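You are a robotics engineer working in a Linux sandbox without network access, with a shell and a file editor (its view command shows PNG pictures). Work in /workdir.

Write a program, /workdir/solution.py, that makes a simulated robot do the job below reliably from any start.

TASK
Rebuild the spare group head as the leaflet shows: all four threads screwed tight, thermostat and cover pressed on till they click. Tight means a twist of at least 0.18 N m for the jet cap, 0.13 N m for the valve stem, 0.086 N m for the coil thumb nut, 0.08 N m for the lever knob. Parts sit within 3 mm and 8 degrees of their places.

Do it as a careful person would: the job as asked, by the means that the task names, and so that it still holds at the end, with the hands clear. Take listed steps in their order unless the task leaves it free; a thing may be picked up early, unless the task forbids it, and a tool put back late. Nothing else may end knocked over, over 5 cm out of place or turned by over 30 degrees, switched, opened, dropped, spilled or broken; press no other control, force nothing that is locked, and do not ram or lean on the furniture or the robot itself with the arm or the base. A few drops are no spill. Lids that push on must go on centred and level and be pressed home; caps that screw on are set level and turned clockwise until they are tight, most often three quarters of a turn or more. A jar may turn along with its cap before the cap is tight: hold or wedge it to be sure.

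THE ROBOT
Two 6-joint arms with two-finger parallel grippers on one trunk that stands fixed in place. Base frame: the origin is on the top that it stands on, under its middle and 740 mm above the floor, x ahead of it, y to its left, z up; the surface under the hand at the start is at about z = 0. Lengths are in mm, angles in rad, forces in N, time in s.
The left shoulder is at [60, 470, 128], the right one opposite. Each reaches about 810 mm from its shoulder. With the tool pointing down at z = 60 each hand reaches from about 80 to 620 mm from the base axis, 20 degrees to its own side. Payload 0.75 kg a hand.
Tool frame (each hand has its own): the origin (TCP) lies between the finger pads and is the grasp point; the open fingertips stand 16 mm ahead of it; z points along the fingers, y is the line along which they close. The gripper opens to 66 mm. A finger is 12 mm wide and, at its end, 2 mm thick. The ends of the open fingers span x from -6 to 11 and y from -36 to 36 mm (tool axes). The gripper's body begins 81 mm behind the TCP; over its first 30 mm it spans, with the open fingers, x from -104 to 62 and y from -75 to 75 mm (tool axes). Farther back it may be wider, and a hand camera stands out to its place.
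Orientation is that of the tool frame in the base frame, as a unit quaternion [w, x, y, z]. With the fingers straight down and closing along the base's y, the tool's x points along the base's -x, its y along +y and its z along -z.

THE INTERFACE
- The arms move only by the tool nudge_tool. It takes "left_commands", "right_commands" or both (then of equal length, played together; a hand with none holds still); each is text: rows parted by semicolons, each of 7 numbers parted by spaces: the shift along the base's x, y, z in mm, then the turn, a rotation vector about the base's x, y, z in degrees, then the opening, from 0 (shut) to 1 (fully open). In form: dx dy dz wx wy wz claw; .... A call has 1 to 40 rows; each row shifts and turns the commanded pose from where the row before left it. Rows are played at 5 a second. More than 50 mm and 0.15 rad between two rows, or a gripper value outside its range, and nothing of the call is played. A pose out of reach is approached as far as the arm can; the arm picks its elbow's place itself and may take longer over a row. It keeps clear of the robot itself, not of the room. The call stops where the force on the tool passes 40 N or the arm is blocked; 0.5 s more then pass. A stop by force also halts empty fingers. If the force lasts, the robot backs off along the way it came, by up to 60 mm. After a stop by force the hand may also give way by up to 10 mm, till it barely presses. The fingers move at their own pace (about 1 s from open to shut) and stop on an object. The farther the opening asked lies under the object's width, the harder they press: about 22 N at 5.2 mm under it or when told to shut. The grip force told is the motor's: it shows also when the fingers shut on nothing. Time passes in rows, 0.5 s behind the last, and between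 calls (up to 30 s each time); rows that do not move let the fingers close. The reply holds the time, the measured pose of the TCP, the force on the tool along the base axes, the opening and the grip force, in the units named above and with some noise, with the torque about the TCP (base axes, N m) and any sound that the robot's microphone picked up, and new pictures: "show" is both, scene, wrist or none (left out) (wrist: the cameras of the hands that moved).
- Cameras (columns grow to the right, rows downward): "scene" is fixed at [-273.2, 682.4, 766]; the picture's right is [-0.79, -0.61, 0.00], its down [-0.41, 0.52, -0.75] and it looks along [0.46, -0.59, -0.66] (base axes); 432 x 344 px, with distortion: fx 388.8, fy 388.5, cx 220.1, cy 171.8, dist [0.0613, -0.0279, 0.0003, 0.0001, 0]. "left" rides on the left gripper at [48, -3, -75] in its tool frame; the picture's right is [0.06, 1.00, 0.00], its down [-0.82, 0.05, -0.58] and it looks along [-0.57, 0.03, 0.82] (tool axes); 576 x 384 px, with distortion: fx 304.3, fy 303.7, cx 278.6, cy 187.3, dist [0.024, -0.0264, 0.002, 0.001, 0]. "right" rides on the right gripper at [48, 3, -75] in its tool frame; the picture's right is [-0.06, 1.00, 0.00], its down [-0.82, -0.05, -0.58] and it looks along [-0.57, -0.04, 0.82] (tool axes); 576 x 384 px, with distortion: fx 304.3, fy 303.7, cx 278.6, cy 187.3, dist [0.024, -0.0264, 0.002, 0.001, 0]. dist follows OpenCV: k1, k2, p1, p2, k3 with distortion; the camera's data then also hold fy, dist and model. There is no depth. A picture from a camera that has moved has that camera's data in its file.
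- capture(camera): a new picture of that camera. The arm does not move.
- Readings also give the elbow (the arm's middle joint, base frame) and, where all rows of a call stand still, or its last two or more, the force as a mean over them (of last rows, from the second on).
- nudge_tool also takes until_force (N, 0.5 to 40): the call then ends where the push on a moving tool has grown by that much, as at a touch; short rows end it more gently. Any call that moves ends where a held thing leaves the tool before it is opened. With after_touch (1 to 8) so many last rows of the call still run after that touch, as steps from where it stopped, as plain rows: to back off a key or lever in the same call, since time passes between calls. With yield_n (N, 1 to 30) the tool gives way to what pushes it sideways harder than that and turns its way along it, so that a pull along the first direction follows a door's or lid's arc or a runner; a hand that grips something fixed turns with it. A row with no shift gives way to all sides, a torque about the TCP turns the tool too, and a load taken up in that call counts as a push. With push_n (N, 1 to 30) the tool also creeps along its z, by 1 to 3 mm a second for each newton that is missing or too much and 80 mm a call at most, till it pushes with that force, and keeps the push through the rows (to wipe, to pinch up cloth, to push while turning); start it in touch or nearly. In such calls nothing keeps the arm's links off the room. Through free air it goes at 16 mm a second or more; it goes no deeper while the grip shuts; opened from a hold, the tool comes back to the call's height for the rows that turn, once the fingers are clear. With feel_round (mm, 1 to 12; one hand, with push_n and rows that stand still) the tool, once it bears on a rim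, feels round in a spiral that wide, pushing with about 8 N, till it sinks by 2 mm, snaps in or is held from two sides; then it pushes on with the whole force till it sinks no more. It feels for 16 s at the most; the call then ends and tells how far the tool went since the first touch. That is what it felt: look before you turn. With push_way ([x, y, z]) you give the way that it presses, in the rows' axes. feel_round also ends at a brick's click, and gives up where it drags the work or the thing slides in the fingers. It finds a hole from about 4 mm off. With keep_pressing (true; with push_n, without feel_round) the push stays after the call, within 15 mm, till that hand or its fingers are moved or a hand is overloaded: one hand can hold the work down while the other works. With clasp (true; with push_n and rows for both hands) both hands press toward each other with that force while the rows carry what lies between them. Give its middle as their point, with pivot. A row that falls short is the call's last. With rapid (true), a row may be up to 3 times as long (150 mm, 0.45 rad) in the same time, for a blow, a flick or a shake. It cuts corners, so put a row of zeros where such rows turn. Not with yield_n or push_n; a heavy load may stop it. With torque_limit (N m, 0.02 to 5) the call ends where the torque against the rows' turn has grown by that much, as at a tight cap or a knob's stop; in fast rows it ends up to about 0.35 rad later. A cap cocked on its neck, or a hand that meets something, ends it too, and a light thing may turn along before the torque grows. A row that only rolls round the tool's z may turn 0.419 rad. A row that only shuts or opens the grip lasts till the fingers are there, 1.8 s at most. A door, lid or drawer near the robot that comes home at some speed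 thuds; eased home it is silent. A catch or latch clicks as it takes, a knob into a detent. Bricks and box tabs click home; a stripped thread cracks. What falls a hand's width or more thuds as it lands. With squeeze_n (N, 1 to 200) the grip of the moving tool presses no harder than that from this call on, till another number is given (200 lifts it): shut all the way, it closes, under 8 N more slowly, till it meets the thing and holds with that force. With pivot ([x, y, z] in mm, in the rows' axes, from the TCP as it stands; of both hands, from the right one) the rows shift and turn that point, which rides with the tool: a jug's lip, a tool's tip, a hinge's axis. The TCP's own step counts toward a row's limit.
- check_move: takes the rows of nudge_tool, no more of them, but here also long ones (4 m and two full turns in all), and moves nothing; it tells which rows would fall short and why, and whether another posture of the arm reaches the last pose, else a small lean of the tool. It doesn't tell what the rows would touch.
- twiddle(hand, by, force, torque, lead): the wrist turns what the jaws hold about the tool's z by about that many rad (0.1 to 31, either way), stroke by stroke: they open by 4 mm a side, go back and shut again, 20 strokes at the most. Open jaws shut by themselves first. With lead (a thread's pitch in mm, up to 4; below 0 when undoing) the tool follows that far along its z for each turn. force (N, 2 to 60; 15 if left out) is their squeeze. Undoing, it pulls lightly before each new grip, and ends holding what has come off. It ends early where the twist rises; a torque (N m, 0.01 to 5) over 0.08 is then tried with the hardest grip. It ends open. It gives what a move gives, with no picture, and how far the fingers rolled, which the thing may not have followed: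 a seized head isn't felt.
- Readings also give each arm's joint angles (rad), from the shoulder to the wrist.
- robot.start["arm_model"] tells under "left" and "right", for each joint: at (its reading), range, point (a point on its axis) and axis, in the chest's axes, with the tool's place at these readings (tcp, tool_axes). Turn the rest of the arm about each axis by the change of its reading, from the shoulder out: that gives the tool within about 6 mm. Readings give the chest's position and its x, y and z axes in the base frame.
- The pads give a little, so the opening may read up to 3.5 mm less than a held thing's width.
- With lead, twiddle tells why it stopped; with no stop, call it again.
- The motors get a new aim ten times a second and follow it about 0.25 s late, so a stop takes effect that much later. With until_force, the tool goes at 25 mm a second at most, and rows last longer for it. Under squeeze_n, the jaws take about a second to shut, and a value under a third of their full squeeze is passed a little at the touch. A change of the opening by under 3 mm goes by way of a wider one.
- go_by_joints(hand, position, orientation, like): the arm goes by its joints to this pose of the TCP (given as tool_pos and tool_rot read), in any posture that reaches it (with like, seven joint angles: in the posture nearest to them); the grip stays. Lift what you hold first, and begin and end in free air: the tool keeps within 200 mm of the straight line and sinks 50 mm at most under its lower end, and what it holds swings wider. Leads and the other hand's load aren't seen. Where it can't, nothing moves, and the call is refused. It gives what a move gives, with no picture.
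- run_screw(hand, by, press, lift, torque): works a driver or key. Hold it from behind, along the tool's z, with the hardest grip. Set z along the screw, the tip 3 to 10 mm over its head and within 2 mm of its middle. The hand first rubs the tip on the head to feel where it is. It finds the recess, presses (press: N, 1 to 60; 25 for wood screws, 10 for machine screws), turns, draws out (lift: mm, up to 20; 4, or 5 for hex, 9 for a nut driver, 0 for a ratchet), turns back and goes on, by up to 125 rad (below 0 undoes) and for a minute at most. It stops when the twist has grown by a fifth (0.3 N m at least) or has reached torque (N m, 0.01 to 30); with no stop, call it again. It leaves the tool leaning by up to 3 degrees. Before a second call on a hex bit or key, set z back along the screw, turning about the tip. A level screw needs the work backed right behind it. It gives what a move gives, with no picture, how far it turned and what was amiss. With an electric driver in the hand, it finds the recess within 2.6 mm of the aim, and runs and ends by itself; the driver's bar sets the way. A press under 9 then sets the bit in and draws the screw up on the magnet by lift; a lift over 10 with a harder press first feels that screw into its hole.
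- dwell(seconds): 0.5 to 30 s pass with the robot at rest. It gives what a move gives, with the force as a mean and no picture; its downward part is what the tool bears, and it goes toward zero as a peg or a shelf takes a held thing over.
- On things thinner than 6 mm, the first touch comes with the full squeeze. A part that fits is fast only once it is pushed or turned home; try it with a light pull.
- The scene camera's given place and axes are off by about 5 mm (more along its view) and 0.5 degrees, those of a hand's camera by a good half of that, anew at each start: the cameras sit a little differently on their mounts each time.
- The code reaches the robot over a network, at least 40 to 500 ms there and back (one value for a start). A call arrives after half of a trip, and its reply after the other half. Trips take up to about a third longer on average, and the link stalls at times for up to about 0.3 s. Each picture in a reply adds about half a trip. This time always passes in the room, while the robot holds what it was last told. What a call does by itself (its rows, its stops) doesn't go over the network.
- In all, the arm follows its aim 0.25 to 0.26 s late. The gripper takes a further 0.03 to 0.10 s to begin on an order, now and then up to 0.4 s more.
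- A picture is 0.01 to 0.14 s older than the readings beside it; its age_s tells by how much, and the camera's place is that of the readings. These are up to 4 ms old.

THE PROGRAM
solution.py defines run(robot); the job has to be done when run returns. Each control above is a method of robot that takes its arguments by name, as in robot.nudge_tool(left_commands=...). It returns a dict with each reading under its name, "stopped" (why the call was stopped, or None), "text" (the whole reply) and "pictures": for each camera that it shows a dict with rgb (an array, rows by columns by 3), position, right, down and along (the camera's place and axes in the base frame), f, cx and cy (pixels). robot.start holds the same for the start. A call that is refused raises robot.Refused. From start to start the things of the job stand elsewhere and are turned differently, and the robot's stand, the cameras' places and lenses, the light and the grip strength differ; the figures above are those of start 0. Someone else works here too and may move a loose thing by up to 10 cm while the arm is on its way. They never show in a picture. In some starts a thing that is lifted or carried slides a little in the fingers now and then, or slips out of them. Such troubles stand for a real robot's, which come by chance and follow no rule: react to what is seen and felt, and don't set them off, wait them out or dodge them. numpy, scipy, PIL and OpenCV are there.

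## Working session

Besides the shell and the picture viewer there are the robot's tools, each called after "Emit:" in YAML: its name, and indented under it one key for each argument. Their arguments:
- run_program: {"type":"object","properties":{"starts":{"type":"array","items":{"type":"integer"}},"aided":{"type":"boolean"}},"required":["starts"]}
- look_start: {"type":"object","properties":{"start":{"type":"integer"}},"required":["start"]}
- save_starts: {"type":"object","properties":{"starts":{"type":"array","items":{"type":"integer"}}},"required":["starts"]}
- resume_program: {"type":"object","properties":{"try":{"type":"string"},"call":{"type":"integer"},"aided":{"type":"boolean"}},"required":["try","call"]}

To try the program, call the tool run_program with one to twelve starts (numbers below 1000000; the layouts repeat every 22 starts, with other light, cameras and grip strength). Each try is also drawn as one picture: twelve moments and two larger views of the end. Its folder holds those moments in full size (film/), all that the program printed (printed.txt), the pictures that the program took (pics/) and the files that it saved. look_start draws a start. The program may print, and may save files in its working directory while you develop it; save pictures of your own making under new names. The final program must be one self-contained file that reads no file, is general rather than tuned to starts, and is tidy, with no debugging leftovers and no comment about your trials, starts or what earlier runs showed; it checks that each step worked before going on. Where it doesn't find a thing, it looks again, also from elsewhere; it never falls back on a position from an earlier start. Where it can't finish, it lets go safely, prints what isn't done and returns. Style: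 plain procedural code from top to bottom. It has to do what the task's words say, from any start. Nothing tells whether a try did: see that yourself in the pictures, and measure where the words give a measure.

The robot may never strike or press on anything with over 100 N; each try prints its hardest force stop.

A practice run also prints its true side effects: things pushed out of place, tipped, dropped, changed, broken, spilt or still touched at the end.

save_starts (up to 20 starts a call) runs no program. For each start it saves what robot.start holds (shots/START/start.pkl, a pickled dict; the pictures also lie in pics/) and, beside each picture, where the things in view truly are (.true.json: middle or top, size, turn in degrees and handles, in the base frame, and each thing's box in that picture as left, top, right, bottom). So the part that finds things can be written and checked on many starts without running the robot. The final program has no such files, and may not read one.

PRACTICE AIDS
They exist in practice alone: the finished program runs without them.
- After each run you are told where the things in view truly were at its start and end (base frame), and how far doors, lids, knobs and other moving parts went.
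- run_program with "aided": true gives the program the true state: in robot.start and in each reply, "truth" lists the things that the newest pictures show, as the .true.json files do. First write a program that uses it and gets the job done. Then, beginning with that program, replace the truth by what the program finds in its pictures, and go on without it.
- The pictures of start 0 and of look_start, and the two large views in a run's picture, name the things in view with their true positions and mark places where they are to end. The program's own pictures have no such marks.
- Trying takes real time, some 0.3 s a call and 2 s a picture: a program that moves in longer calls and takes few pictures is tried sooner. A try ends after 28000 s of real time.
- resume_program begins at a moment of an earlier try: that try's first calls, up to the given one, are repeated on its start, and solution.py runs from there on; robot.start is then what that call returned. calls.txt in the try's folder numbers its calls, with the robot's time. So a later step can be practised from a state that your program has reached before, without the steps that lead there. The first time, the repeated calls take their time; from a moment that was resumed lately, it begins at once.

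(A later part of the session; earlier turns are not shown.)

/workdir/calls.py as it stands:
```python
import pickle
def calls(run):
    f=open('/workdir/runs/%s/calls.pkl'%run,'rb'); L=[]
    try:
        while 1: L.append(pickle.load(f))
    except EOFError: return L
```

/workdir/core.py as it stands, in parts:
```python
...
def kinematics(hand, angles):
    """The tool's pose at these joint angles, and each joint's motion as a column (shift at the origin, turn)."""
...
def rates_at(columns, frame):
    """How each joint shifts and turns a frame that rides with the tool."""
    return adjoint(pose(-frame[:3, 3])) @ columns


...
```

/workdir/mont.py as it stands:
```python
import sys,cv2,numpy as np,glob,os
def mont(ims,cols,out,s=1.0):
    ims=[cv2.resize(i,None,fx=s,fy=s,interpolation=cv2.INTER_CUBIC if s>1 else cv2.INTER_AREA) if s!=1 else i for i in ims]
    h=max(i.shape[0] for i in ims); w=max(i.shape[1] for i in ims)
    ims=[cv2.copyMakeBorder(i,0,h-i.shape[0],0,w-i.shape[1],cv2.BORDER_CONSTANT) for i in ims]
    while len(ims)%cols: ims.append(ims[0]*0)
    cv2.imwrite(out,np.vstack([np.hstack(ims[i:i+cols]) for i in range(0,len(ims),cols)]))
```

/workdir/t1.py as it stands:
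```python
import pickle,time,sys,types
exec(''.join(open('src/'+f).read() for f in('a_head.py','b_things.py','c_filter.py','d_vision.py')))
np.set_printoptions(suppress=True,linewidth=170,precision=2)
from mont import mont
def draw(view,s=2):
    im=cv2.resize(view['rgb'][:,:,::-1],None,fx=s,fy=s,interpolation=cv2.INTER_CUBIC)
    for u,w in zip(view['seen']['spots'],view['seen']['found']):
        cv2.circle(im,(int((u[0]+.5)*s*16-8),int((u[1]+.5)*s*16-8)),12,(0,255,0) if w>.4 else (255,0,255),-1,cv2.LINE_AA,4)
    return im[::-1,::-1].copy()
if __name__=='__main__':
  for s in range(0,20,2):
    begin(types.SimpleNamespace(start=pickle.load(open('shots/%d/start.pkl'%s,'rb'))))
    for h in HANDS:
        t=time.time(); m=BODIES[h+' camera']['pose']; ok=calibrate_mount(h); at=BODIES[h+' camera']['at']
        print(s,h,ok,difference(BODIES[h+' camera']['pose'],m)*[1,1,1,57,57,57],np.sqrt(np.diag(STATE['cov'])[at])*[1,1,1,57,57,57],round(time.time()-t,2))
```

```bash
cd /workdir; for r in 010_start0 010_start5; do grep -v "^ *File\|\^\^\|^    [a-z]*[ (=]" runs/$r/log.txt | cut -c1-200 | head -60; grep truth runs/$r/log.txt | cut -c1-200; done
```

```text
 LOOK 1 call 0 
 LOOK 2 call 0 
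  1 r TR t6 z193.4 err  1.02  1.60 -1.02 rot  0.2  0.3 -0.3 lead ++--+- w65.9 F[0.0, -4.9, -2.8]
 LOOK 3 call 1 head 0.69/628
  2 r TR t10 z129.2 err -0.03  1.47  0.88 rot  0.3 -0.8  0.0 lead -+++0- w65.9 F[-0.2, 0.9, -0.3]
 LOOK 4 call 2 head 0.63/750
  3 r TR t15 z191.4 err  1.50 -0.30  3.99 rot -0.0 -0.1  0.3 lead 0-++-+ w65.9 F[2.1, 2.8, 0.7]
 LOOK 5 call 3 
  4 r TR t19 z143.9 err -1.31 -2.31 -0.23 rot  0.0  0.0  0.4 lead -+00-0 w65.9 F[-0.7, -0.1, 1.1]
 LOOK 6 call 4 
  5 r TR t22 z190.0 err -0.04  0.08 -1.23 rot -0.4  0.2  0.2 lead -+-0-+ w65.9 F[-1.0, -1.7, -1.4]
  6 l TR t26 z182.2 err -0.37 -1.91  1.17 rot  0.5 -0.7 -0.3 lead -0++-- w66.1 F[1.7, 0.1, 1.8]
 LOOK 7 call 6 mat 0.78/268 spring 0.49/32
  7 l TR t32 z109.0 err -0.38  2.19  0.20 rot -0.1  0.1  0.3 lead +++--0 w66.1 F[0.0, 0.2, 1.1]
 LOOK 8 call 7 mat 0.74/291
  8 l TR t36 z195.3 err  0.06  0.50 -3.16 rot  0.4  0.1 -0.1 lead ++--++ w66.1 F[-0.9, 3.4, -1.8]
 LOOK 9 call 8 head 0.73/801
  9 l TR t41 z131.3 err -0.39 -1.70 -0.26 rot -0.4 -0.5  0.1 lead -+++0- w66.1 F[0.4, -0.2, 1.9]
 LOOK 10 call 9 head 0.67/744
== pick left jet seal  call 9  t 41
  grasp turn 15 lean 0 checks 1
  10 l TR t46 z41.0 err -1.20  0.09 -0.92 rot -0.3 -0.1  0.0 lead -+++0- w55.1 F[0.9, -0.5, 2.1]
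 LOOK 11 call 10 mat 0.74/153 jet_seal 0.81/127 spring 0.21/4
  11 l st t47 z25.9 err -0.32  0.18  0.01 rot -0.3  0.0  0.2 lead -++00- w34.9 F[-1.6, -0.3, 1.5]
  12 l st t49 z16.9 err -0.11 -0.35  0.98 rot -0.3  0.0  0.2 lead -++0-- w34.9 F[0.3, -0.5, 2.1]
  13 l st t50 z14.2 err  0.00 -1.16  0.22 rot -0.3 -0.0 -0.2 lead 0+000+ w34.9 F[0.0, -0.4, 1.7]
  14 l st t51 z13.9 err  0.35  0.61 -0.97 rot  0.4 -0.1 -0.2 lead 00+0-+ w34.9 F[-0.2, 0.9, 1.0]
  15 fingers 0.0 -> 24.7 F21.8
  16 l st t53 z30.8 err  0.20  2.66 -2.38 rot  0.6 -0.2 -0.1 lead ---0+0 w24.7 F[-0.6, -0.2, -2.8]
== insert left jet seal  call 16  t 53
  17 l TR t57 z94.0 err  0.42 -0.95 -1.85 rot -0.2  0.3  0.0 lead 0++-0+ w24.7 F[-0.4, -2.3, 1.7]
 LOOK 12 call 17 head 0.55/463 jet_seal 0.66/159 [ 1.2   0.06 13.87] [ 1.36 -0.04]
  18 l st t59 z81.0 err -0.31  0.07 -0.17 rot  0.0  0.1 -0.0 lead 0+00++ w24.7 F[-0.7, -0.1, 2.3]
 LOOK 13 call 18 head 0.56/457 jet_seal 0.61/158 [ 1.15  0.03 13.97] [ 2.09 -0.12]
  23 l LU  t65 -> True at [ 0.45  0.24 79.36] tilt [-0.94  0.14] -++00+ w24.7 F[0.6, -2.2, 0.7]
  24 l LO 10.363378090939548 t66 -> True at [ 0.05  0.17 69.24] tilt [-0.05  0.59] 0+0-++ w24.7 F[-0.3, 0.4, 1.5]
  25 l st t68 z60.0 err  0.35 -1.01  3.98 rot -0.3  0.0  0.2 lead +++--0 w24.7 F[-0.7, 2.9, 15.6]
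  26 l PR 3 t69 -> True at [ 0.88  0.38 63.95] tilt [-0.49  0.  ] 0+0-00 w24.7 F[-0.8, -0.3, 15.3]
  27 l PR 0 t70 -> True at [ 1.    0.41 63.98] tilt [-0.52 -0.03] 0+0000 w24.7 F[-0.9, 2.1, 2.6]
Traceback (most recent call last):
KeyError: 'left_joint angles'

    truth red seal [30. -1. 95.] tilt 1 yaw -90.0 [93.0, 97.0] est [30.16 -0.17 94.52] {}
    truth red seal [29. -1. 83.] tilt 2 yaw -90.0 [81.0, 86.0] est [29.14 -0.51 82.72] {}
 LOOK 1 call 0 
 LOOK 2 call 0 
  1 r TR t6 z196.8 err  1.06 -0.88 -1.63 rot  0.4  0.0 -0.3 lead ++--+- w65.9 F[-0.7, -3.2, -1.4]
 LOOK 3 call 1 head 0.65/617
  2 r TR t11 z132.6 err  0.07  2.17  0.36 rot  0.2 -0.7  0.2 lead -+++-- w65.9 F[-0.6, -0.5, 0.9]
 LOOK 4 call 2 head 0.61/709
  3 r TR t15 z194.7 err  0.35  0.63  3.41 rot  0.1  0.1  0.1 lead --++-+ w65.9 F[0.0, 2.8, 0.8]
 LOOK 5 call 3 jacket 0.45/328
  4 r TR t19 z147.3 err -0.45 -0.63  1.79 rot -0.3  0.0  0.2 lead 0++0-0 w65.9 F[0.2, -0.9, 1.3]
 LOOK 6 call 4 
  5 r TR t23 z190.0 err  0.29 -0.75  0.08 rot -0.1  0.2  0.2 lead 0+-0-+ w65.9 F[-1.7, -0.9, -0.7]
  6 l TR t27 z181.6 err -1.91 -0.50 -0.74 rot  0.3 -0.5 -0.0 lead -0++-- w66.0 F[-0.7, -1.6, 1.0]
 LOOK 7 call 6 mat 0.70/257 jet_cap 0.49/45 spring 0.39/32
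  7 l TR t33 z108.2 err -0.60  1.16  1.44 rot -0.1  0.5  0.2 lead +++--+ w66.0 F[-0.4, 0.5, 1.9]
 LOOK 8 call 7 mat 0.65/291
  8 l TR t37 z194.7 err -2.43  1.27 -1.65 rot  0.2  0.3  0.1 lead ++--+- w66.0 F[-0.4, 3.0, -0.6]
 LOOK 9 call 8 head 0.67/747
  9 l TR t42 z130.6 err  0.95 -1.23 -1.34 rot -0.1 -0.5  0.1 lead 0+++0- w66.0 F[0.3, -0.5, 1.2]
 LOOK 10 call 9 head 0.60/743
== pick left jet seal  call 9  t 42
  grasp turn 15 lean 0 checks 1
  10 l TR t47 z41.0 err -0.48 -0.29  2.69 rot -0.1  0.2 -0.1 lead +++0-+ w55.1 F[-0.1, -1.0, 1.7]
 LOOK 11 call 10 mat 0.73/156 jet_seal 0.81/125 spring 0.12/11
  11 l st t49 z26.0 err  0.70  0.38  0.60 rot -0.1 -0.3 -0.2 lead +++0-0 w34.8 F[-0.1, 0.7, 2.0]
  12 l st t50 z17.0 err -0.58  0.58 -1.10 rot -0.0 -0.3 -0.3 lead +++00+ w34.8 F[0.0, 0.3, 1.9]
  13 l st t52 z14.3 err  1.42  1.02 -0.60 rot  0.4 -0.4  0.3 lead 0+00-0 w34.8 F[0.2, 1.1, 0.8]
  14 l st t52 z14.0 err -0.74  0.15 -0.22 rot  0.0 -0.5 -0.0 lead 0+0+-- w34.8 F[0.0, 1.5, 1.0]
  15 fingers 0.0 -> 24.9 F29.0
  16 l st t55 z31.6 err  0.03  0.46  0.00 rot -0.0 -0.2  0.2 lead ---++- w24.9 F[0.6, -0.6, -2.6]
== insert left jet seal  call 16  t 55
  17 l TR t60 z94.0 err  0.38  0.38 -3.54 rot -0.1  0.6  0.4 lead ++0-+- w24.9 F[0.6, -0.1, 1.9]
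 LOOK 12 call 17 head 0.49/468 jet_seal 0.56/155 [ 1.25  0.02 14.54] [1.25 0.15]
  18 l st t61 z81.0 err  0.28  0.66 -1.36 rot -0.7  0.3  0.0 lead ++--++ w24.9 F[-0.3, -1.0, 0.7]
 LOOK 13 call 18 head 0.50/461 jet_seal 0.54/155 [ 1.2   0.01 14.63] [2.09 0.27]
  21 l LU  t65 -> True at [ 0.41  0.45 77.17] tilt [-1.86  0.01] +0+00+ w24.9 F[-0.7, 4.0, 0.8]
  22 l LO 8.173348487403985 t66 -> True at [ 1.37  0.33 72.36] tilt [-1.78  0.25] ++0-++ w24.9 F[1.5, 1.1, 8.4]
Traceback (most recent call last):
KeyError: 'left_joint angles'

    truth red seal [30.37 -0.85 94.  ] tilt 3 yaw -101.0 [91.0, 96.0] est [29.48 -0.52 92.96] {}
    truth red seal [28.22 -0.25 82.  ] tilt 3 yaw -101.0 [80.0, 85.0] est [28.29  0.21 81.62] {}
```

```bash
cd /workdir; cat > jl.py <<'E'
import sys,numpy as np
from calls import *
np.set_printoptions(suppress=True,linewidth=200,precision=1,formatter={'float':lambda x:'%6.1f'%x})
L=calls(sys.argv[1]); a,b=int(sys.argv[2]),int(sys.argv[3]); h=sys.argv[4] if len(sys.argv)>4 else 'left'
for p,c,n in zip(L,L[1:],L[2:]):
    if a<=c[0]<=b:
        A=c[4][h]; N=n[4][h]; P=p[4][h]
        print(c[0],'dq',1000*(A['angles']-P['angles']),'dcmd',1000*(N['command']-A['command']),'q-cmd',1000*(A['angles']-N['command']),'%.1f'%(c[3]['clock']-p[3]['clock']))
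E
python3 jl.py 010_start0 10 27; python3 jl.py 010_start5 10 23
```

```text
10 dq [ 334.9 -494.5  956.8    4.4 -456.8 -466.3] dcmd [ 334.7 -484.9  952.2    3.2 -454.4 -468.2] q-cmd [   3.3  -15.3    4.9   -4.9   -3.9    6.9] 4.8
11 dq [  -8.0   35.9   26.2   -0.2  -61.4   -3.2] dcmd [  -9.1   39.2   24.7   -2.0  -62.9   -5.8] q-cmd [   4.4  -18.6    6.4   -3.2   -2.4    9.5] 1.7
12 dq [  -0.9   23.5   10.4   -0.5  -33.8    0.2] dcmd [  -0.8   26.8   11.2   -0.2  -36.6   -1.1] q-cmd [   4.3  -21.9    5.6   -3.5    0.3   10.8] 1.3
13 dq [  -0.9   12.3    2.2   -0.4  -14.3   -7.8] dcmd [   1.9   13.4   -2.5   -0.5   -6.7   -0.6] q-cmd [   1.4  -23.0   10.3   -3.3   -7.3    3.6] 1.0
14 dq [  -0.5    6.1    0.1    1.0    4.9   -1.1] dcmd [   0.0   -4.9    7.6   -0.4   -0.4    3.0] q-cmd [   1.0  -12.0    2.8   -1.9   -2.0   -0.5] 1.1
15 dq [   0.2    0.1    0.5   -0.6    0.3   -0.3] dcmd [   0.0    0.0    0.0    0.0    0.0    0.0] q-cmd [   1.1  -11.9    3.3   -2.5   -1.7   -0.8] 1.0
16 dq [   1.9  -43.5  -23.0    0.3   77.9   -0.1] dcmd [   0.0  -63.5  -37.5    0.0   84.4   -3.7] q-cmd [   3.1    8.1   17.8   -2.2   -8.2    2.9] 1.3
17 dq [-379.8  658.7 -1145.2   10.4  470.6 -392.3] dcmd [-376.5  672.2 -1132.6    4.9  469.1 -390.3] q-cmd [  -0.3   -5.4    5.2    3.3   -6.7    0.9] 4.3
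18 dq [  -0.5   22.5    2.7    0.9   -2.7   -0.7] dcmd [   0.0   24.4   -2.7    4.2    0.0   -0.9] q-cmd [  -0.8   -7.2   10.6    0.0   -9.4    1.1] 1.6
19 dq [  -4.0    0.2    0.4    3.6   -0.5   -4.2] dcmd [  -5.8   -6.1   -8.8    0.9   -1.3   -0.7] q-cmd [   1.0   -0.9   19.8    2.7   -8.6   -2.5] 1.5
20 dq [   2.1   -0.2    0.9    1.2   -6.3   -0.4] dcmd [   6.9   -0.0   -3.1    3.6   -0.5   -4.2] q-cmd [  -3.7   -1.0   23.8    0.3  -14.3    1.4] 1.1
21 dq [  -0.6    0.3    0.1    1.0   -0.2   -0.9] dcmd [  -7.5    0.0   12.5    1.2   -6.3   -0.4] q-cmd [   3.2   -0.7   11.3    0.2   -8.3    0.9] 1.0
22 dq [  -0.2   -0.0    0.7   -0.1   -0.4   -0.1] dcmd [  -0.8    0.0    2.2    1.0   -0.2   -0.9] q-cmd [   3.9   -0.7    9.8   -0.9   -8.4    1.7] 1.0
23 dq [  -1.4    0.2    1.6    0.5   -0.4   -2.5] dcmd [  -1.3    0.0    0.7    0.0   -0.4   -0.1] q-cmd [   3.8   -0.5   10.8   -0.4   -8.5   -0.7] 1.0
24 dq [  -2.1   20.1    1.3    4.9   -4.8   -1.8] dcmd [   1.4   27.9   -2.5    0.5   -0.4   -2.5] q-cmd [   0.3   -8.3   14.5    4.1  -12.8    0.0] 1.9
25 dq [   3.8    4.1   10.9   -8.7  -20.5    9.0] dcmd [   7.6    6.3   22.7   -7.7  -37.5    6.9] q-cmd [  -3.6  -10.6    2.7    3.1    4.1    2.1] 1.2
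26 dq [  -0.1   -3.5    6.0    0.0   -6.6    0.0] dcmd [  -2.6    1.9   -4.1    0.9    6.3    0.0] q-cmd [  -1.0  -16.0   12.8    2.2   -8.8    2.1] 1.1
10 dq [ 424.3 -568.6 1034.0   11.2 -463.3 -394.7] dcmd [ 429.1 -550.9 1038.6   -0.8 -477.6 -385.6] q-cmd [  -2.2  -27.1    0.7    4.9   13.0   -3.8] 5.1
11 dq [   4.6   41.4   34.0  -11.8  -71.3   10.5] dcmd [   2.6   41.6   32.0   -8.3  -68.5    6.1] q-cmd [  -0.2  -27.3    2.7    1.4   10.3    0.6] 2.2
12 dq [   5.4   31.0   15.2   -0.0  -45.3    3.6] dcmd [   2.9   27.0   13.4    0.0  -39.5    7.3] q-cmd [   2.3  -23.4    4.6    1.3    4.5   -3.1] 1.2
13 dq [  -7.0    8.7    0.7   -1.2   -1.7    3.9] dcmd [  -8.4    7.9   -2.0    0.0   -7.9    0.9] q-cmd [   3.7  -22.5    7.2    0.1   10.8   -0.1] 1.1
14 dq [  10.7    0.2   -0.6   -4.0   -5.3    9.0] dcmd [   9.8   -2.9    0.0   -0.6   -3.6   -0.2] q-cmd [   4.7  -19.4    6.6   -3.3    9.1    9.1] 1.0
15 dq [  -0.4    0.3    0.3    1.5   -1.4   -1.8] dcmd [   0.0    0.0    0.0    0.0    0.0    0.0] q-cmd [   4.2  -19.1    6.9   -1.8    7.6    7.3] 1.1
16 dq [   3.4  -51.2  -26.9   -3.1   78.3    8.3] dcmd [   0.0  -70.0  -35.8   -2.5   85.0    6.3] q-cmd [   7.6   -0.3   15.9   -2.4    0.9    9.2] 1.4
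17 dq [-469.7  726.6 -1221.0   25.7  489.8 -653.9] dcmd [-463.9  738.2 -1218.1   11.5  491.8 -646.9] q-cmd [   1.8  -11.8   13.0   11.9   -1.1    2.2] 4.5
18 dq [   0.5   17.0    9.7   -5.7  -12.3   -5.6] dcmd [   3.8   22.5    0.0   -6.3   -1.5    1.1] q-cmd [  -1.6  -17.4   22.7   12.5  -11.9   -4.6] 1.7
19 dq [  -0.3    1.6   -8.2    1.7   -1.2    0.4] dcmd [   0.3   -8.0   -3.1    7.5  -12.3   -4.7] q-cmd [  -2.2   -7.7   17.6    6.7   -0.7    0.6] 1.6
20 dq [   0.1    0.5   10.7   -0.0   -9.3   -4.3] dcmd [   0.9    0.1   13.8    1.7   -1.2    0.0] q-cmd [  -2.9   -7.3   14.4    4.9   -8.9   -3.7] 1.0
21 dq [   0.1    1.3    0.0   -0.1    0.7   -2.9] dcmd [   1.2    0.0    4.2    0.0   -9.3   -3.9] q-cmd [  -4.0   -6.0   10.2    4.9    1.2   -2.7] 1.0
```

```bash
cd /workdir; export OPENBLAS_NUM_THREADS=1; cat > jl.py <<'E'
import sys
from t1 import *
from calls import *
np.set_printoptions(suppress=True,linewidth=220,precision=1,formatter={'float':lambda x:'%5.1f'%x})
KP=np.array([43,265,227,10,37,10.])
def tau(r,h,q):
    T,c=kinematics(h,q); J=rates_at(c,T); return J[:3].T@np.array(r[h+'_ft_force'])/1000+J[3:].T@np.array(r[h+'_torque'])
if __name__=='__main__':
  L=calls(sys.argv[1]); a,b=int(sys.argv[2]),int(sys.argv[3]); h=sys.argv[4] if len(sys.argv)>4 else 'left'
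  for p,c,n in zip(L,L[1:],L[2:]):
    if a<=c[0]<=b:
        A=c[4][h]; N=n[4][h]; P=p[4][h]
        print(c[0],'dq',1000*(A['angles']-P['angles']).clip(-.099,.099),'dcmd',1000*(N['command']-A['command']).clip(-.099,.099),'q-cmd',1000*(A['angles']-N['command']),'tau/kp',1000*tau(c[3],h,A['angles'])/KP)
E
python3 jl.py 010_start0 10 27; python3 jl.py 010_start5 10 23;python3 jl.py 008_start0 11 42; python3 -c "
from calls import *
print(calls('010_start0')[23][3]['text'])"
```

```text
10 dq [ 99.0 -99.0  99.0   4.4 -99.0 -99.0] dcmd [ 99.0 -99.0  99.0   3.2 -99.0 -99.0] q-cmd [  3.3 -15.3   4.9  -4.9  -3.9   6.9] tau/kp [ -5.7  -1.5  -2.2 -15.7   1.8   0.7]
11 dq [ -8.0  35.9  26.2  -0.2 -61.4  -3.2] dcmd [ -9.1  39.2  24.7  -2.0 -62.9  -5.8] q-cmd [  4.4 -18.6   6.4  -3.2  -2.4   9.5] tau/kp [  8.2  -1.2  -2.3  25.6  -1.4   0.8]
12 dq [ -0.9  23.5  10.4  -0.5 -33.8   0.2] dcmd [ -0.8  26.8  11.2  -0.2 -36.6  -1.1] q-cmd [  4.3 -21.9   5.6  -3.5   0.3  10.8] tau/kp [ -2.2  -1.7  -2.5  -7.1  -0.0  -0.2]
13 dq [ -0.9  12.3   2.2  -0.4 -14.3  -7.8] dcmd [  1.9  13.4  -2.5  -0.5  -6.7  -0.6] q-cmd [  1.4 -23.0  10.3  -3.3  -7.3   3.6] tau/kp [  0.0  -1.3  -1.9  -3.4   0.4  -2.2]
14 dq [ -0.5   6.1   0.1   1.0   4.9  -1.1] dcmd [  0.0  -4.9   7.6  -0.4  -0.4   3.0] q-cmd [  1.0 -12.0   2.8  -1.9  -2.0  -0.5] tau/kp [  2.7  -0.8   0.3   0.3   2.9  -2.8]
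15 dq [  0.2   0.1   0.5  -0.6   0.3  -0.3] dcmd [  0.0   0.0   0.0   0.0   0.0   0.0] q-cmd [  1.1 -11.9   3.3  -2.5  -1.7  -0.8] tau/kp [  5.3  -1.7  -2.9   9.7  -4.0  -2.0]
16 dq [  1.9 -43.5 -23.0   0.3  77.9  -0.1] dcmd [  0.0 -63.5 -37.5   0.0  84.4  -3.7] q-cmd [  3.1   8.1  17.8  -2.2  -8.2   2.9] tau/kp [  3.0   2.1   1.9   9.0  -4.3   0.2]
17 dq [-99.0  99.0 -99.0  10.4  99.0 -99.0] dcmd [-99.0  99.0 -99.0   4.9  99.0 -99.0] q-cmd [ -0.3  -5.4   5.2   3.3  -6.7   0.9] tau/kp [  8.7  -3.0  -4.3  12.8  -9.5   0.8]
18 dq [ -0.5  22.5   2.7   0.9  -2.7  -0.7] dcmd [  0.0  24.4  -2.7   4.2   0.0  -0.9] q-cmd [ -0.8  -7.2  10.6   0.0  -9.4   1.1] tau/kp [  7.1  -4.0  -2.6  12.8   2.0   3.9]
19 dq [ -4.0   0.2   0.4   3.6  -0.5  -4.2] dcmd [ -5.8  -6.1  -8.8   0.9  -1.3  -0.7] q-cmd [  1.0  -0.9  19.8   2.7  -8.6  -2.5] tau/kp [  2.0   1.3   3.2   0.1  12.8  -1.1]
20 dq [  2.1  -0.2   0.9   1.2  -6.3  -0.4] dcmd [  6.9  -0.0  -3.1   3.6  -0.5  -4.2] q-cmd [ -3.7  -1.0  23.8   0.3 -14.3   1.4] tau/kp [  6.4   1.0   1.7   9.2   6.7   0.9]
21 dq [ -0.6   0.3   0.1   1.0  -0.2  -0.9] dcmd [ -7.5   0.0  12.5   1.2  -6.3  -0.4] q-cmd [  3.2  -0.7  11.3   0.2  -8.3   0.9] tau/kp [  5.0  -1.9  -2.6   2.7  -5.7  -1.9]
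22 dq [ -0.2  -0.0   0.7  -0.1  -0.4  -0.1] dcmd [ -0.8   0.0   2.2   1.0  -0.2  -0.9] q-cmd [  3.9  -0.7   9.8  -0.9  -8.4   1.7] tau/kp [ -7.4  -1.9  -3.2 -12.6  -8.1   2.9]
23 dq [ -1.4   0.2   1.6   0.5  -0.4  -2.5] dcmd [ -1.3   0.0   0.7   0.0  -0.4  -0.1] q-cmd [  3.8  -0.5  10.8  -0.4  -8.5  -0.7] tau/kp [ -2.6  -1.1  -2.9  -8.9  -8.2   0.9]
24 dq [ -2.1  20.1   1.3   4.9  -4.8  -1.8] dcmd [  1.4  27.9  -2.5   0.5  -0.4  -2.5] q-cmd [  0.3  -8.3  14.5   4.1 -12.8   0.0] tau/kp [  1.4  -2.8  -1.4   8.7   2.1   4.9]
25 dq [  3.8   4.1  10.9  -8.7 -20.5   9.0] dcmd [  7.6   6.3  22.7  -7.7 -37.5   6.9] q-cmd [ -3.6 -10.6   2.7   3.1   4.1   2.1] tau/kp [  0.5 -27.3 -14.8 -14.9  24.7   7.1]
26 dq [ -0.1  -3.5   6.0   0.0  -6.6   0.0] dcmd [ -2.6   1.9  -4.1   0.9   6.3   0.0] q-cmd [ -1.0 -16.0  12.8   2.2  -8.8   2.1] tau/kp [  8.1 -27.6 -18.6  -3.3   5.9   6.2]
10 dq [ 99.0 -99.0  99.0  11.2 -99.0 -99.0] dcmd [ 99.0 -99.0  99.0  -0.8 -99.0 -99.0] q-cmd [ -2.2 -27.1   0.7   4.9  13.0  -3.8] tau/kp [ -1.2  -1.5  -3.2  -2.9  -3.7   1.1]
11 dq [  4.6  41.4  34.0 -11.8 -71.3  10.5] dcmd [  2.6  41.6  32.0  -8.3 -68.5   6.1] q-cmd [ -0.2 -27.3   2.7   1.4  10.3   0.6] tau/kp [  1.1  -1.3  -0.7   8.5   4.8   2.3]
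12 dq [  5.4  31.0  15.2  -0.0 -45.3   3.6] dcmd [  2.9  27.0  13.4   0.0 -39.5   7.3] q-cmd [  2.3 -23.4   4.6   1.3   4.5  -3.1] tau/kp [  0.4  -1.2  -1.0   2.0   3.9   0.2]
13 dq [ -7.0   8.7   0.7  -1.2  -1.7   3.9] dcmd [ -8.4   7.9  -2.0   0.0  -7.9   0.9] q-cmd [  3.7 -22.5   7.2   0.1  10.8  -0.1] tau/kp [  0.7   0.1   1.7   0.0   9.0  -0.8]
14 dq [ 10.7   0.2  -0.6  -4.0  -5.3   9.0] dcmd [  9.8  -2.9   0.0  -0.6  -3.6  -0.2] q-cmd [  4.7 -19.4   6.6  -3.3   9.1   9.1] tau/kp [  2.4   0.0   2.0   3.3  10.3  -0.9]
15 dq [ -0.4   0.3   0.3   1.5  -1.4  -1.8] dcmd [  0.0   0.0   0.0   0.0   0.0   0.0] q-cmd [  4.2 -19.1   6.9  -1.8   7.6   7.3] tau/kp [ -3.1  -0.0   2.2 -10.6   9.1  -1.0]
16 dq [  3.4 -51.2 -26.9  -3.1  78.3   8.3] dcmd [  0.0 -70.0 -35.8  -2.5  85.0   6.3] q-cmd [  7.6  -0.3  15.9  -2.4   0.9   9.2] tau/kp [ -4.6   1.9   1.7  -9.8  -4.1   1.9]
17 dq [-99.0  99.0 -99.0  25.7  99.0 -99.0] dcmd [-99.0  99.0 -99.0  11.5  99.0 -99.0] q-cmd [  1.8 -11.8  13.0  11.9  -1.1   2.2] tau/kp [ -6.7  -3.3  -2.5 -10.8   0.4   0.3]
18 dq [  0.5  17.0   9.7  -5.7 -12.3  -5.6] dcmd [  3.8  22.5   0.0  -6.3  -1.5   1.1] q-cmd [ -1.6 -17.4  22.7  12.5 -11.9  -4.6] tau/kp [  6.2  -1.1  -1.5  10.0  -2.2  -1.6]
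19 dq [ -0.3   1.6  -8.2   1.7  -1.2   0.4] dcmd [  0.3  -8.0  -3.1   7.5 -12.3  -4.7] q-cmd [ -2.2  -7.7  17.6   6.7  -0.7   0.6] tau/kp [ 10.7   2.0   5.3  10.8  20.4  -5.0]
20 dq [  0.1   0.5  10.7  -0.0  -9.3  -4.3] dcmd [  0.9   0.1  13.8   1.7  -1.2   0.0] q-cmd [ -2.9  -7.3  14.4   4.9  -8.9  -3.7] tau/kp [ -0.7  -0.8  -1.1  -4.7  -1.0   0.3]
21 dq [  0.1   1.3   0.0  -0.1   0.7  -2.9] dcmd [  1.2   0.0   4.2   0.0  -9.3  -3.9] q-cmd [ -4.0  -6.0  10.2   4.9   1.2  -2.7] tau/kp [ -1.3  -0.8   3.8  -5.9  22.9   1.1]
11 dq [ -1.0 -75.2   0.6  -2.2  44.4   5.3] dcmd [  0.0 -99.0   0.0   0.3  46.5   5.0] q-cmd [  4.6   6.7   3.3  -4.5   0.1   2.5] tau/kp [  3.8   0.3  -2.5  17.6 -14.7   1.5]
12 dq [-99.0  99.0 -99.0   7.1  99.0 -99.0] dcmd [-99.0  99.0 -99.0  -2.3  99.0 -99.0] q-cmd [ -1.7  -8.4   8.9   4.8  -9.6  -1.9] tau/kp [ -4.3  -0.8  -1.0  -7.5  -0.3  -1.4]
13 dq [  0.0  84.7 -99.0  -0.5  99.0  -0.3] dcmd [  2.7  81.8 -99.0   2.8  99.0  -0.1] q-cmd [ -4.4  -5.5  21.6   1.6 -13.4  -2.1] tau/kp [  7.2   2.1   5.9  12.2  22.2  -1.5]
14 dq [  0.3  11.6  -5.8  13.7   4.3   4.2] dcmd [ -1.5   9.0   2.3  15.2  -1.9  11.3] q-cmd [ -2.5  -2.9  13.5   0.0  -7.2  -9.3] tau/kp [  0.3  -0.2   4.2  -2.1  22.4   1.6]
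15 dq [  0.7   0.5   0.0  -4.5  -6.9   9.9] dcmd [  0.0   7.6   0.0 -10.0   0.0   7.1] q-cmd [ -1.8 -10.0  13.5   5.5 -14.1  -6.4] tau/kp [  2.0  -3.8  -3.2   5.8  -0.8  -1.8]
16 dq [  0.5  14.8   0.1  -3.1   5.4  -0.1] dcmd [  0.0  11.0   0.0  -1.8   4.6  -7.2] q-cmd [ -1.3  -6.2  13.6   4.1 -13.3   0.6] tau/kp [ -6.6   1.2   1.9  -9.0   4.2  -3.2]
17 dq [  0.1   0.8  -0.4  -0.0   2.6   0.0] dcmd [  0.0  -3.3   0.0   0.5  -1.6   5.4] q-cmd [ -1.3  -2.1  13.2   3.6  -9.0  -4.8] tau/kp [ -6.5   1.9   3.6  -8.3   9.3   0.3]
18 dq [  0.0   0.5  -0.1  -2.2  -9.2   0.2] dcmd [  0.0  -0.0   0.0   0.0  -9.5  -7.2] q-cmd [ -1.2  -1.5  13.1   1.4  -8.8   2.6] tau/kp [ -3.1  -5.5  -3.4  -7.8   4.7  -1.4]
19 dq [  0.2  -0.3   0.6   3.7   7.8  -8.4] dcmd [  0.0   0.1   0.0   5.1  13.9  -4.7] q-cmd [ -1.0  -1.9  13.7   0.0 -14.9  -1.1] tau/kp [  5.9  -0.6  -0.4   6.3  -0.9  -1.4]
20 dq [  0.2   0.1  -0.2  -0.3   1.2 -15.7] dcmd [  0.0 -36.4   0.0  -0.4  -0.8 -18.1] q-cmd [ -0.8  34.6  13.5   0.1 -12.9   1.3] tau/kp [ -4.4   6.8   0.6  -7.0 -25.3  -1.6]
21 dq [ -0.2  -0.5  -0.3   0.5   0.7  -3.7] dcmd [  0.0   3.3   0.0  -0.3 -11.5  -5.3] q-cmd [ -1.0  30.8  13.2   1.0  -0.6   3.0] tau/kp [ -1.8   1.8   0.8  -8.5  -3.7  -3.4]
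22 dq [ -0.3  -6.9  39.4  -0.3 -50.7   0.3] dcmd [  0.0  -0.1  53.0   0.0 -56.8   2.6] q-cmd [ -1.3  23.9  -0.3   0.7   5.5   0.7] tau/kp [-17.5  -6.4  -6.9 -29.9 -10.1   0.3]
23 dq [  0.2  -4.8   7.4  -1.3  -9.1  -1.0] dcmd [  0.0   0.0   0.0   0.0   0.0   0.0] q-cmd [ -1.1  19.1   7.1  -0.6  -3.6  -0.2] tau/kp [-16.4  -6.3  -8.7 -26.7 -20.6   1.2]
24 dq [  0.8 -31.0  -0.6   0.8  13.8   0.5] dcmd [  0.0 -51.0  -0.3  -1.1  19.3   0.0] q-cmd [ -0.3  39.2   6.8   1.3  -9.1   0.3] tau/kp [  1.1   1.7  -0.7   9.3 -12.3   3.9]
25 dq [ -0.3  -6.2   0.6   0.1   0.9   0.5] dcmd [  0.0   0.0   0.0   0.0   0.0   0.0] q-cmd [ -0.6  33.0   7.4   1.4  -8.3   0.8] tau/kp [  7.8  -2.2  -5.9  10.8 -22.8  -1.0]
26 dq [ 99.0 -99.0  99.0   6.8 -99.0 -99.0] dcmd [ 99.0 -99.0  99.0  -4.0 -99.0 -99.0] q-cmd [-10.2 -14.4  -2.8  12.3  14.6 -14.8] tau/kp [-11.3  -1.8  -2.6 -25.9  -1.1   0.8]
27 dq [  1.4  34.9  32.0  -6.6 -74.2   1.4] dcmd [  3.5  33.2  32.6 -13.6 -69.8   9.9] q-cmd [-12.3 -12.7  -3.4  19.3  10.1 -23.4] tau/kp [ -1.6  -1.2  -1.3   0.5   1.4   2.8]
28 dq [  3.7  36.7   1.0  -0.1 -15.9   4.2] dcmd [  3.2  36.2  -3.4   2.8 -12.9   2.6] q-cmd [-11.7 -12.2   1.1  16.4   7.1 -21.8] tau/kp [ -0.0  -0.4   0.0   2.3   3.5   0.8]
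29 dq [  2.6   7.7  -0.2  -0.3  -0.9   2.9] dcmd [  0.8   7.4   0.0   0.0  -4.1   1.4] q-cmd [ -9.9 -12.0   0.9  16.2  10.4 -20.3] tau/kp [  6.0  -1.4  -0.6  14.0   5.2  -0.3]
30 dq [  1.0   1.8   0.7   0.6  -2.2   0.3] dcmd [  0.0   0.0   0.0   0.0   0.0   0.0] q-cmd [ -8.9 -10.1   1.5  16.7   8.2 -20.0] tau/kp [ -1.5  -1.4  -0.1  -3.0   4.1   2.1]
31 dq [  1.5 -61.6   0.2  -2.5  34.7  -4.7] dcmd [  0.0 -89.6   0.0   0.3  40.0  -8.5] q-cmd [ -7.4  17.8   1.8  14.0   2.9 -16.3] tau/kp [  5.2   0.4  -2.2  14.5 -12.3   1.3]
32 dq [-99.0  99.0 -99.0  -8.9  99.0 -99.0] dcmd [-99.0  99.0 -99.0  -7.7  99.0 -99.0] q-cmd [ -1.3   1.3  -4.0  12.8   6.3  -3.1] tau/kp [  6.5  -0.4   1.8  16.0   8.1   1.2]
33 dq [ 38.2  22.5  -0.1 -69.9  19.5  44.8] dcmd [ 47.2  23.6  -3.0 -77.5  21.8  58.6] q-cmd [-10.3   0.3  -1.1  20.4   3.9 -16.9] tau/kp [ -9.8   0.4   3.0 -12.0  10.0  -1.3]
34 dq [  1.5  15.6  -0.6  -9.0  -8.6   3.8] dcmd [ -1.0  10.3  -0.1  -4.9 -24.1   4.0] q-cmd [ -7.8   5.6  -1.6  16.3  19.4 -17.1] tau/kp [ -0.7   0.0   4.6  10.3  23.4   2.3]
35 dq [  1.0   0.7  -1.2  -3.7 -12.1   6.9] dcmd [  0.0   4.3  -0.6  -2.6  -5.7   7.3] q-cmd [ -6.8   1.9  -2.2  15.2  13.0 -17.5] tau/kp [  6.3  -0.8   0.3  15.1   6.2   1.7]
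36 dq [  0.2   2.3   1.2  -0.8  -2.6   3.9] dcmd [  0.0   8.5  -1.2   0.4  14.0   3.1] q-cmd [ -6.6  -4.3   0.2  14.1  -3.6 -16.7] tau/kp [ -4.3  -2.3  -1.0  -9.3   3.0   1.2]
37 dq [  0.4   7.0  -1.0  -1.4  11.9  -0.6] dcmd [  0.0   1.4   0.0   0.0   5.2  -0.3] q-cmd [ -6.2   1.2  -0.8  12.7   3.1 -17.0] tau/kp [ -2.5  -1.5  -0.9  -3.4  -1.7   0.6]
38 dq [  0.1   0.4  -0.6   0.4  -0.1   9.5] dcmd [  0.0  -3.3   0.0   0.0 -13.8  10.3] q-cmd [ -6.2   4.9  -1.4  13.1  16.8 -17.8] tau/kp [ -8.6   0.3   2.8 -12.3  12.4  -1.7]
39 dq [  0.5  -0.3  -0.1  -0.5 -13.9   0.9] dcmd [  0.0  -0.0  -0.4   0.0  -4.2  -5.1] q-cmd [ -5.7   4.7  -1.0  12.6   7.1 -11.8] tau/kp [ -4.8  -4.4  -1.8 -17.1  10.2  -1.6]
40 dq [  0.0   0.5   0.5  -0.3   7.1  -0.1] dcmd [  0.0   0.1  -0.1   0.0  16.8  -5.7] q-cmd [ -5.7   5.1  -0.5  12.3  -2.6  -6.2] tau/kp [  1.4  -0.6  -0.7   2.7  -3.2   0.1]
41 dq [ -0.3   6.2  -0.5   0.6   4.6 -11.5] dcmd [  0.0  15.5   0.0   0.0  -2.2 -12.7] q-cmd [ -6.0  -4.1  -1.0  12.9   4.3  -5.0] tau/kp [ 11.0  -2.6  -2.3  14.5  -2.1  -0.6]
42 dq [  0.2  14.6   0.6  -0.9  -9.6  31.1] dcmd [  0.0  23.4  -0.0   0.0 -16.8  43.7] q-cmd [ -5.8 -12.9  -0.4  12.0  11.4 -17.6] tau/kp [ -5.3 -13.9  -4.9 -19.9  27.5   2.4]
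clock: 66.5
left_tool_pos: [144.6, -8.9, 81.5]
left_tool_rot: [-0.011, 0.624, 0.781, 0.018]
left_ft_force: [-0.3, 0.4, 1.5]
left_mean force: [-0.16, 0.21, 0.73]
left_torque: [-0.03, 0.03, 0.05]
left_grip_width: 24.7
left_gripper_force: 22.4
left_joint angles: [1.401, 0.534, 0.0, 1.29, -0.012, 1.36, 0.054]
left_elbow: [92.5, 269.7, 357.5]
right_tool_pos: [210.4, -276.3, 206.7]
right_tool_rot: [0.037, -0.478, 0.878, -0.012]
right_ft_force: [0.0, -0.1, 0.4]
right_mean force: [-0.24, -0.17, 0.16]
right_torque: [0.0, 0.03, 0.0]
right_grip_width: 65.9
right_gripper_force: 0.0
right_joint angles: [0.953, -0.412, 0.0, 2.053, -0.054, 1.445, -0.038]
right_elbow: [22.7, -523.6, 425.2]
left joints allow a turn about the tool's z of: [2.967, -2.967]
chest position: [0.1, -0.1, 127.9]
chest axes: [[1.0, 0.0, 0.0], [0.0, 1.0, 0.0], [0.0, 0.0, 1.0]]
```

```bash
cd /workdir; sed -n '966,$p' runs/009_start0/solution.py; grep -v "fall short\|in reach" runs/009_start0/log.txt | cut -c1-150 | head -130
```

```text
    travel(h,pose((150,20,130))@spin(-np.pi/2)@DOWN)
    def step(j,d,rows=1):
        aim=arm['command'].copy(); aim[j]+=d/1000
        s=difference(kinematics(h,aim)[0],kinematics(h,arm['command'])[0])/rows
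        call('nudge_tool',left_commands=';'.join([' '.join('%.4f'%v for v in (*s[:3],*s[3:]/DEG,1))]*rows)); arm['command']=aim; a=arm['angles']
        call('dwell',seconds=.7); out.append((j,d,aim,a,arm['angles']))
    for j,seq in ((4,[0,5,5,5,5,2,2,2,2,2,0,0,-3,-3,-3,-3,-3,-3,-3,-3,15,-15,15,-15,0,0]),(3,[5,5,2,2,2,-2,-2,-2,-2,-2,-2,-2,10,-10]),(2,[10,10,2,2,2,2,2,2,-5,-5,-5,-5,-5,-2,-2,-2,-2,0,0]),(0,[5,5,1,1,1,1,-2,-2,-2,-2,-2,-2,-2,-2]),(1,[20,10,2,2,2,2,2,2,2,-10,-10,-10,-5,-5,-5,-5,-2,-2,-2])):
        for d in seq: step(j,d)
    pickle.dump(out,open('steps.pkl','wb'))
  1 l TR t12 z130.0 err  0.20 -0.01 -2.74 rot -0.1  0.4  0.1 lead +++-0+ w66.1 F[-0.7, -1.3, 1.4]
   ! 3 dwell {'seconds': 0.7} None |  []
   ! 5 dwell {'seconds': 0.7} None |  []
   ! 7 dwell {'seconds': 0.7} None |  []
   ! 9 dwell {'seconds': 0.7} None |  []
   ! 11 dwell {'seconds': 0.7} None |  []
   ! 13 dwell {'seconds': 0.7} None |  []
   ! 15 dwell {'seconds': 0.7} None |  []
   ! 17 dwell {'seconds': 0.7} None |  []
   ! 19 dwell {'seconds': 0.7} None |  []
   ! 21 dwell {'seconds': 0.7} None |  []
   ! 23 dwell {'seconds': 0.7} None |  []
   ! 25 dwell {'seconds': 0.7} None |  []
   ! 27 dwell {'seconds': 0.7} None |  []
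   ! 29 dwell {'seconds': 0.7} None |  []
   ! 31 dwell {'seconds': 0.7} None |  []
   ! 33 dwell {'seconds': 0.7} None |  []
   ! 35 dwell {'seconds': 0.7} None |  []
   ! 37 dwell {'seconds': 0.7} None |  []
   ! 39 dwell {'seconds': 0.7} None |  []
   ! 41 dwell {'seconds': 0.7} None |  []
   ! 43 dwell {'seconds': 0.7} None |  []
   ! 45 dwell {'seconds': 0.7} None |  []
   ! 47 dwell {'seconds': 0.7} None |  []
   ! 49 dwell {'seconds': 0.7} None |  []
   ! 51 dwell {'seconds': 0.7} None |  []
   ! 53 dwell {'seconds': 0.7} None |  []
   ! 55 dwell {'seconds': 0.7} None |  []
   ! 57 dwell {'seconds': 0.7} None |  []
   ! 59 dwell {'seconds': 0.7} None |  []
   ! 61 dwell {'seconds': 0.7} None |  []
   ! 63 dwell {'seconds': 0.7} None |  []
   ! 65 dwell {'seconds': 0.7} None |  []
   ! 67 dwell {'seconds': 0.7} None |  []
   ! 69 dwell {'seconds': 0.7} None |  []
   ! 71 dwell {'seconds': 0.7} None |  []
   ! 73 dwell {'seconds': 0.7} None |  []
   ! 75 dwell {'seconds': 0.7} None |  []
   ! 77 dwell {'seconds': 0.7} None |  []
   ! 79 dwell {'seconds': 0.7} None |  []
   ! 81 dwell {'seconds': 0.7} None |  []
   ! 83 dwell {'seconds': 0.7} None |  []
   ! 85 dwell {'seconds': 0.7} None |  []
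   ! 87 dwell {'seconds': 0.7} None |  []
   ! 89 dwell {'seconds': 0.7} None |  []
   ! 91 dwell {'seconds': 0.7} None |  []
   ! 93 dwell {'seconds': 0.7} None |  []
   ! 95 dwell {'seconds': 0.7} None |  []
   ! 97 dwell {'seconds': 0.7} None |  []
   ! 99 dwell {'seconds': 0.7} None |  []
   ! 101 dwell {'seconds': 0.7} None |  []
   ! 103 dwell {'seconds': 0.7} None |  []
   ! 105 dwell {'seconds': 0.7} None |  []
   ! 107 dwell {'seconds': 0.7} None |  []
   ! 109 dwell {'seconds': 0.7} None |  []
   ! 111 dwell {'seconds': 0.7} None |  []
   ! 113 dwell {'seconds': 0.7} None |  []
   ! 115 dwell {'seconds': 0.7} None |  []
   ! 117 dwell {'seconds': 0.7} None |  []
   ! 119 dwell {'seconds': 0.7} None |  []
   ! 121 dwell {'seconds': 0.7} None |  []
   ! 123 dwell {'seconds': 0.7} None |  []
   ! 125 dwell {'seconds': 0.7} None |  []
   ! 127 dwell {'seconds': 0.7} None |  []
   ! 129 dwell {'seconds': 0.7} None |  []
   ! 131 dwell {'seconds': 0.7} None |  []
   ! 133 dwell {'seconds': 0.7} None |  []
   ! 135 dwell {'seconds': 0.7} None |  []
   ! 137 dwell {'seconds': 0.7} None |  []
   ! 139 dwell {'seconds': 0.7} None |  []
   ! 141 dwell {'seconds': 0.7} None |  []
   ! 143 dwell {'seconds': 0.7} None |  []
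   ! 145 dwell {'seconds': 0.7} None |  []
   ! 147 dwell {'seconds': 0.7} None |  []
   ! 149 dwell {'seconds': 0.7} None |  []
   ! 151 dwell {'seconds': 0.7} None |  []
   ! 153 dwell {'seconds': 0.7} None |  []
   ! 155 dwell {'seconds': 0.7} None |  []
   ! 157 dwell {'seconds': 0.7} None |  []
   ! 159 dwell {'seconds': 0.7} None |  []
   ! 161 dwell {'seconds': 0.7} None |  []
   ! 163 dwell {'seconds': 0.7} None |  []
   ! 165 dwell {'seconds': 0.7} None |  []
   ! 167 dwell {'seconds': 0.7} None |  []
   ! 169 dwell {'seconds': 0.7} None |  []
   ! 171 dwell {'seconds': 0.7} None |  []
   ! 173 dwell {'seconds': 0.7} None |  []
   ! 175 dwell {'seconds': 0.7} None |  []
   ! 177 dwell {'seconds': 0.7} None |  []
   ! 179 dwell {'seconds': 0.7} None |  []
   ! 181 dwell {'seconds': 0.7} None |  []
   ! 183 dwell {'seconds': 0.7} None |  []
   ! 185 dwell {'seconds': 0.7} None |  []
END calls 185 clock 210.0 cpu 2.315888893
```

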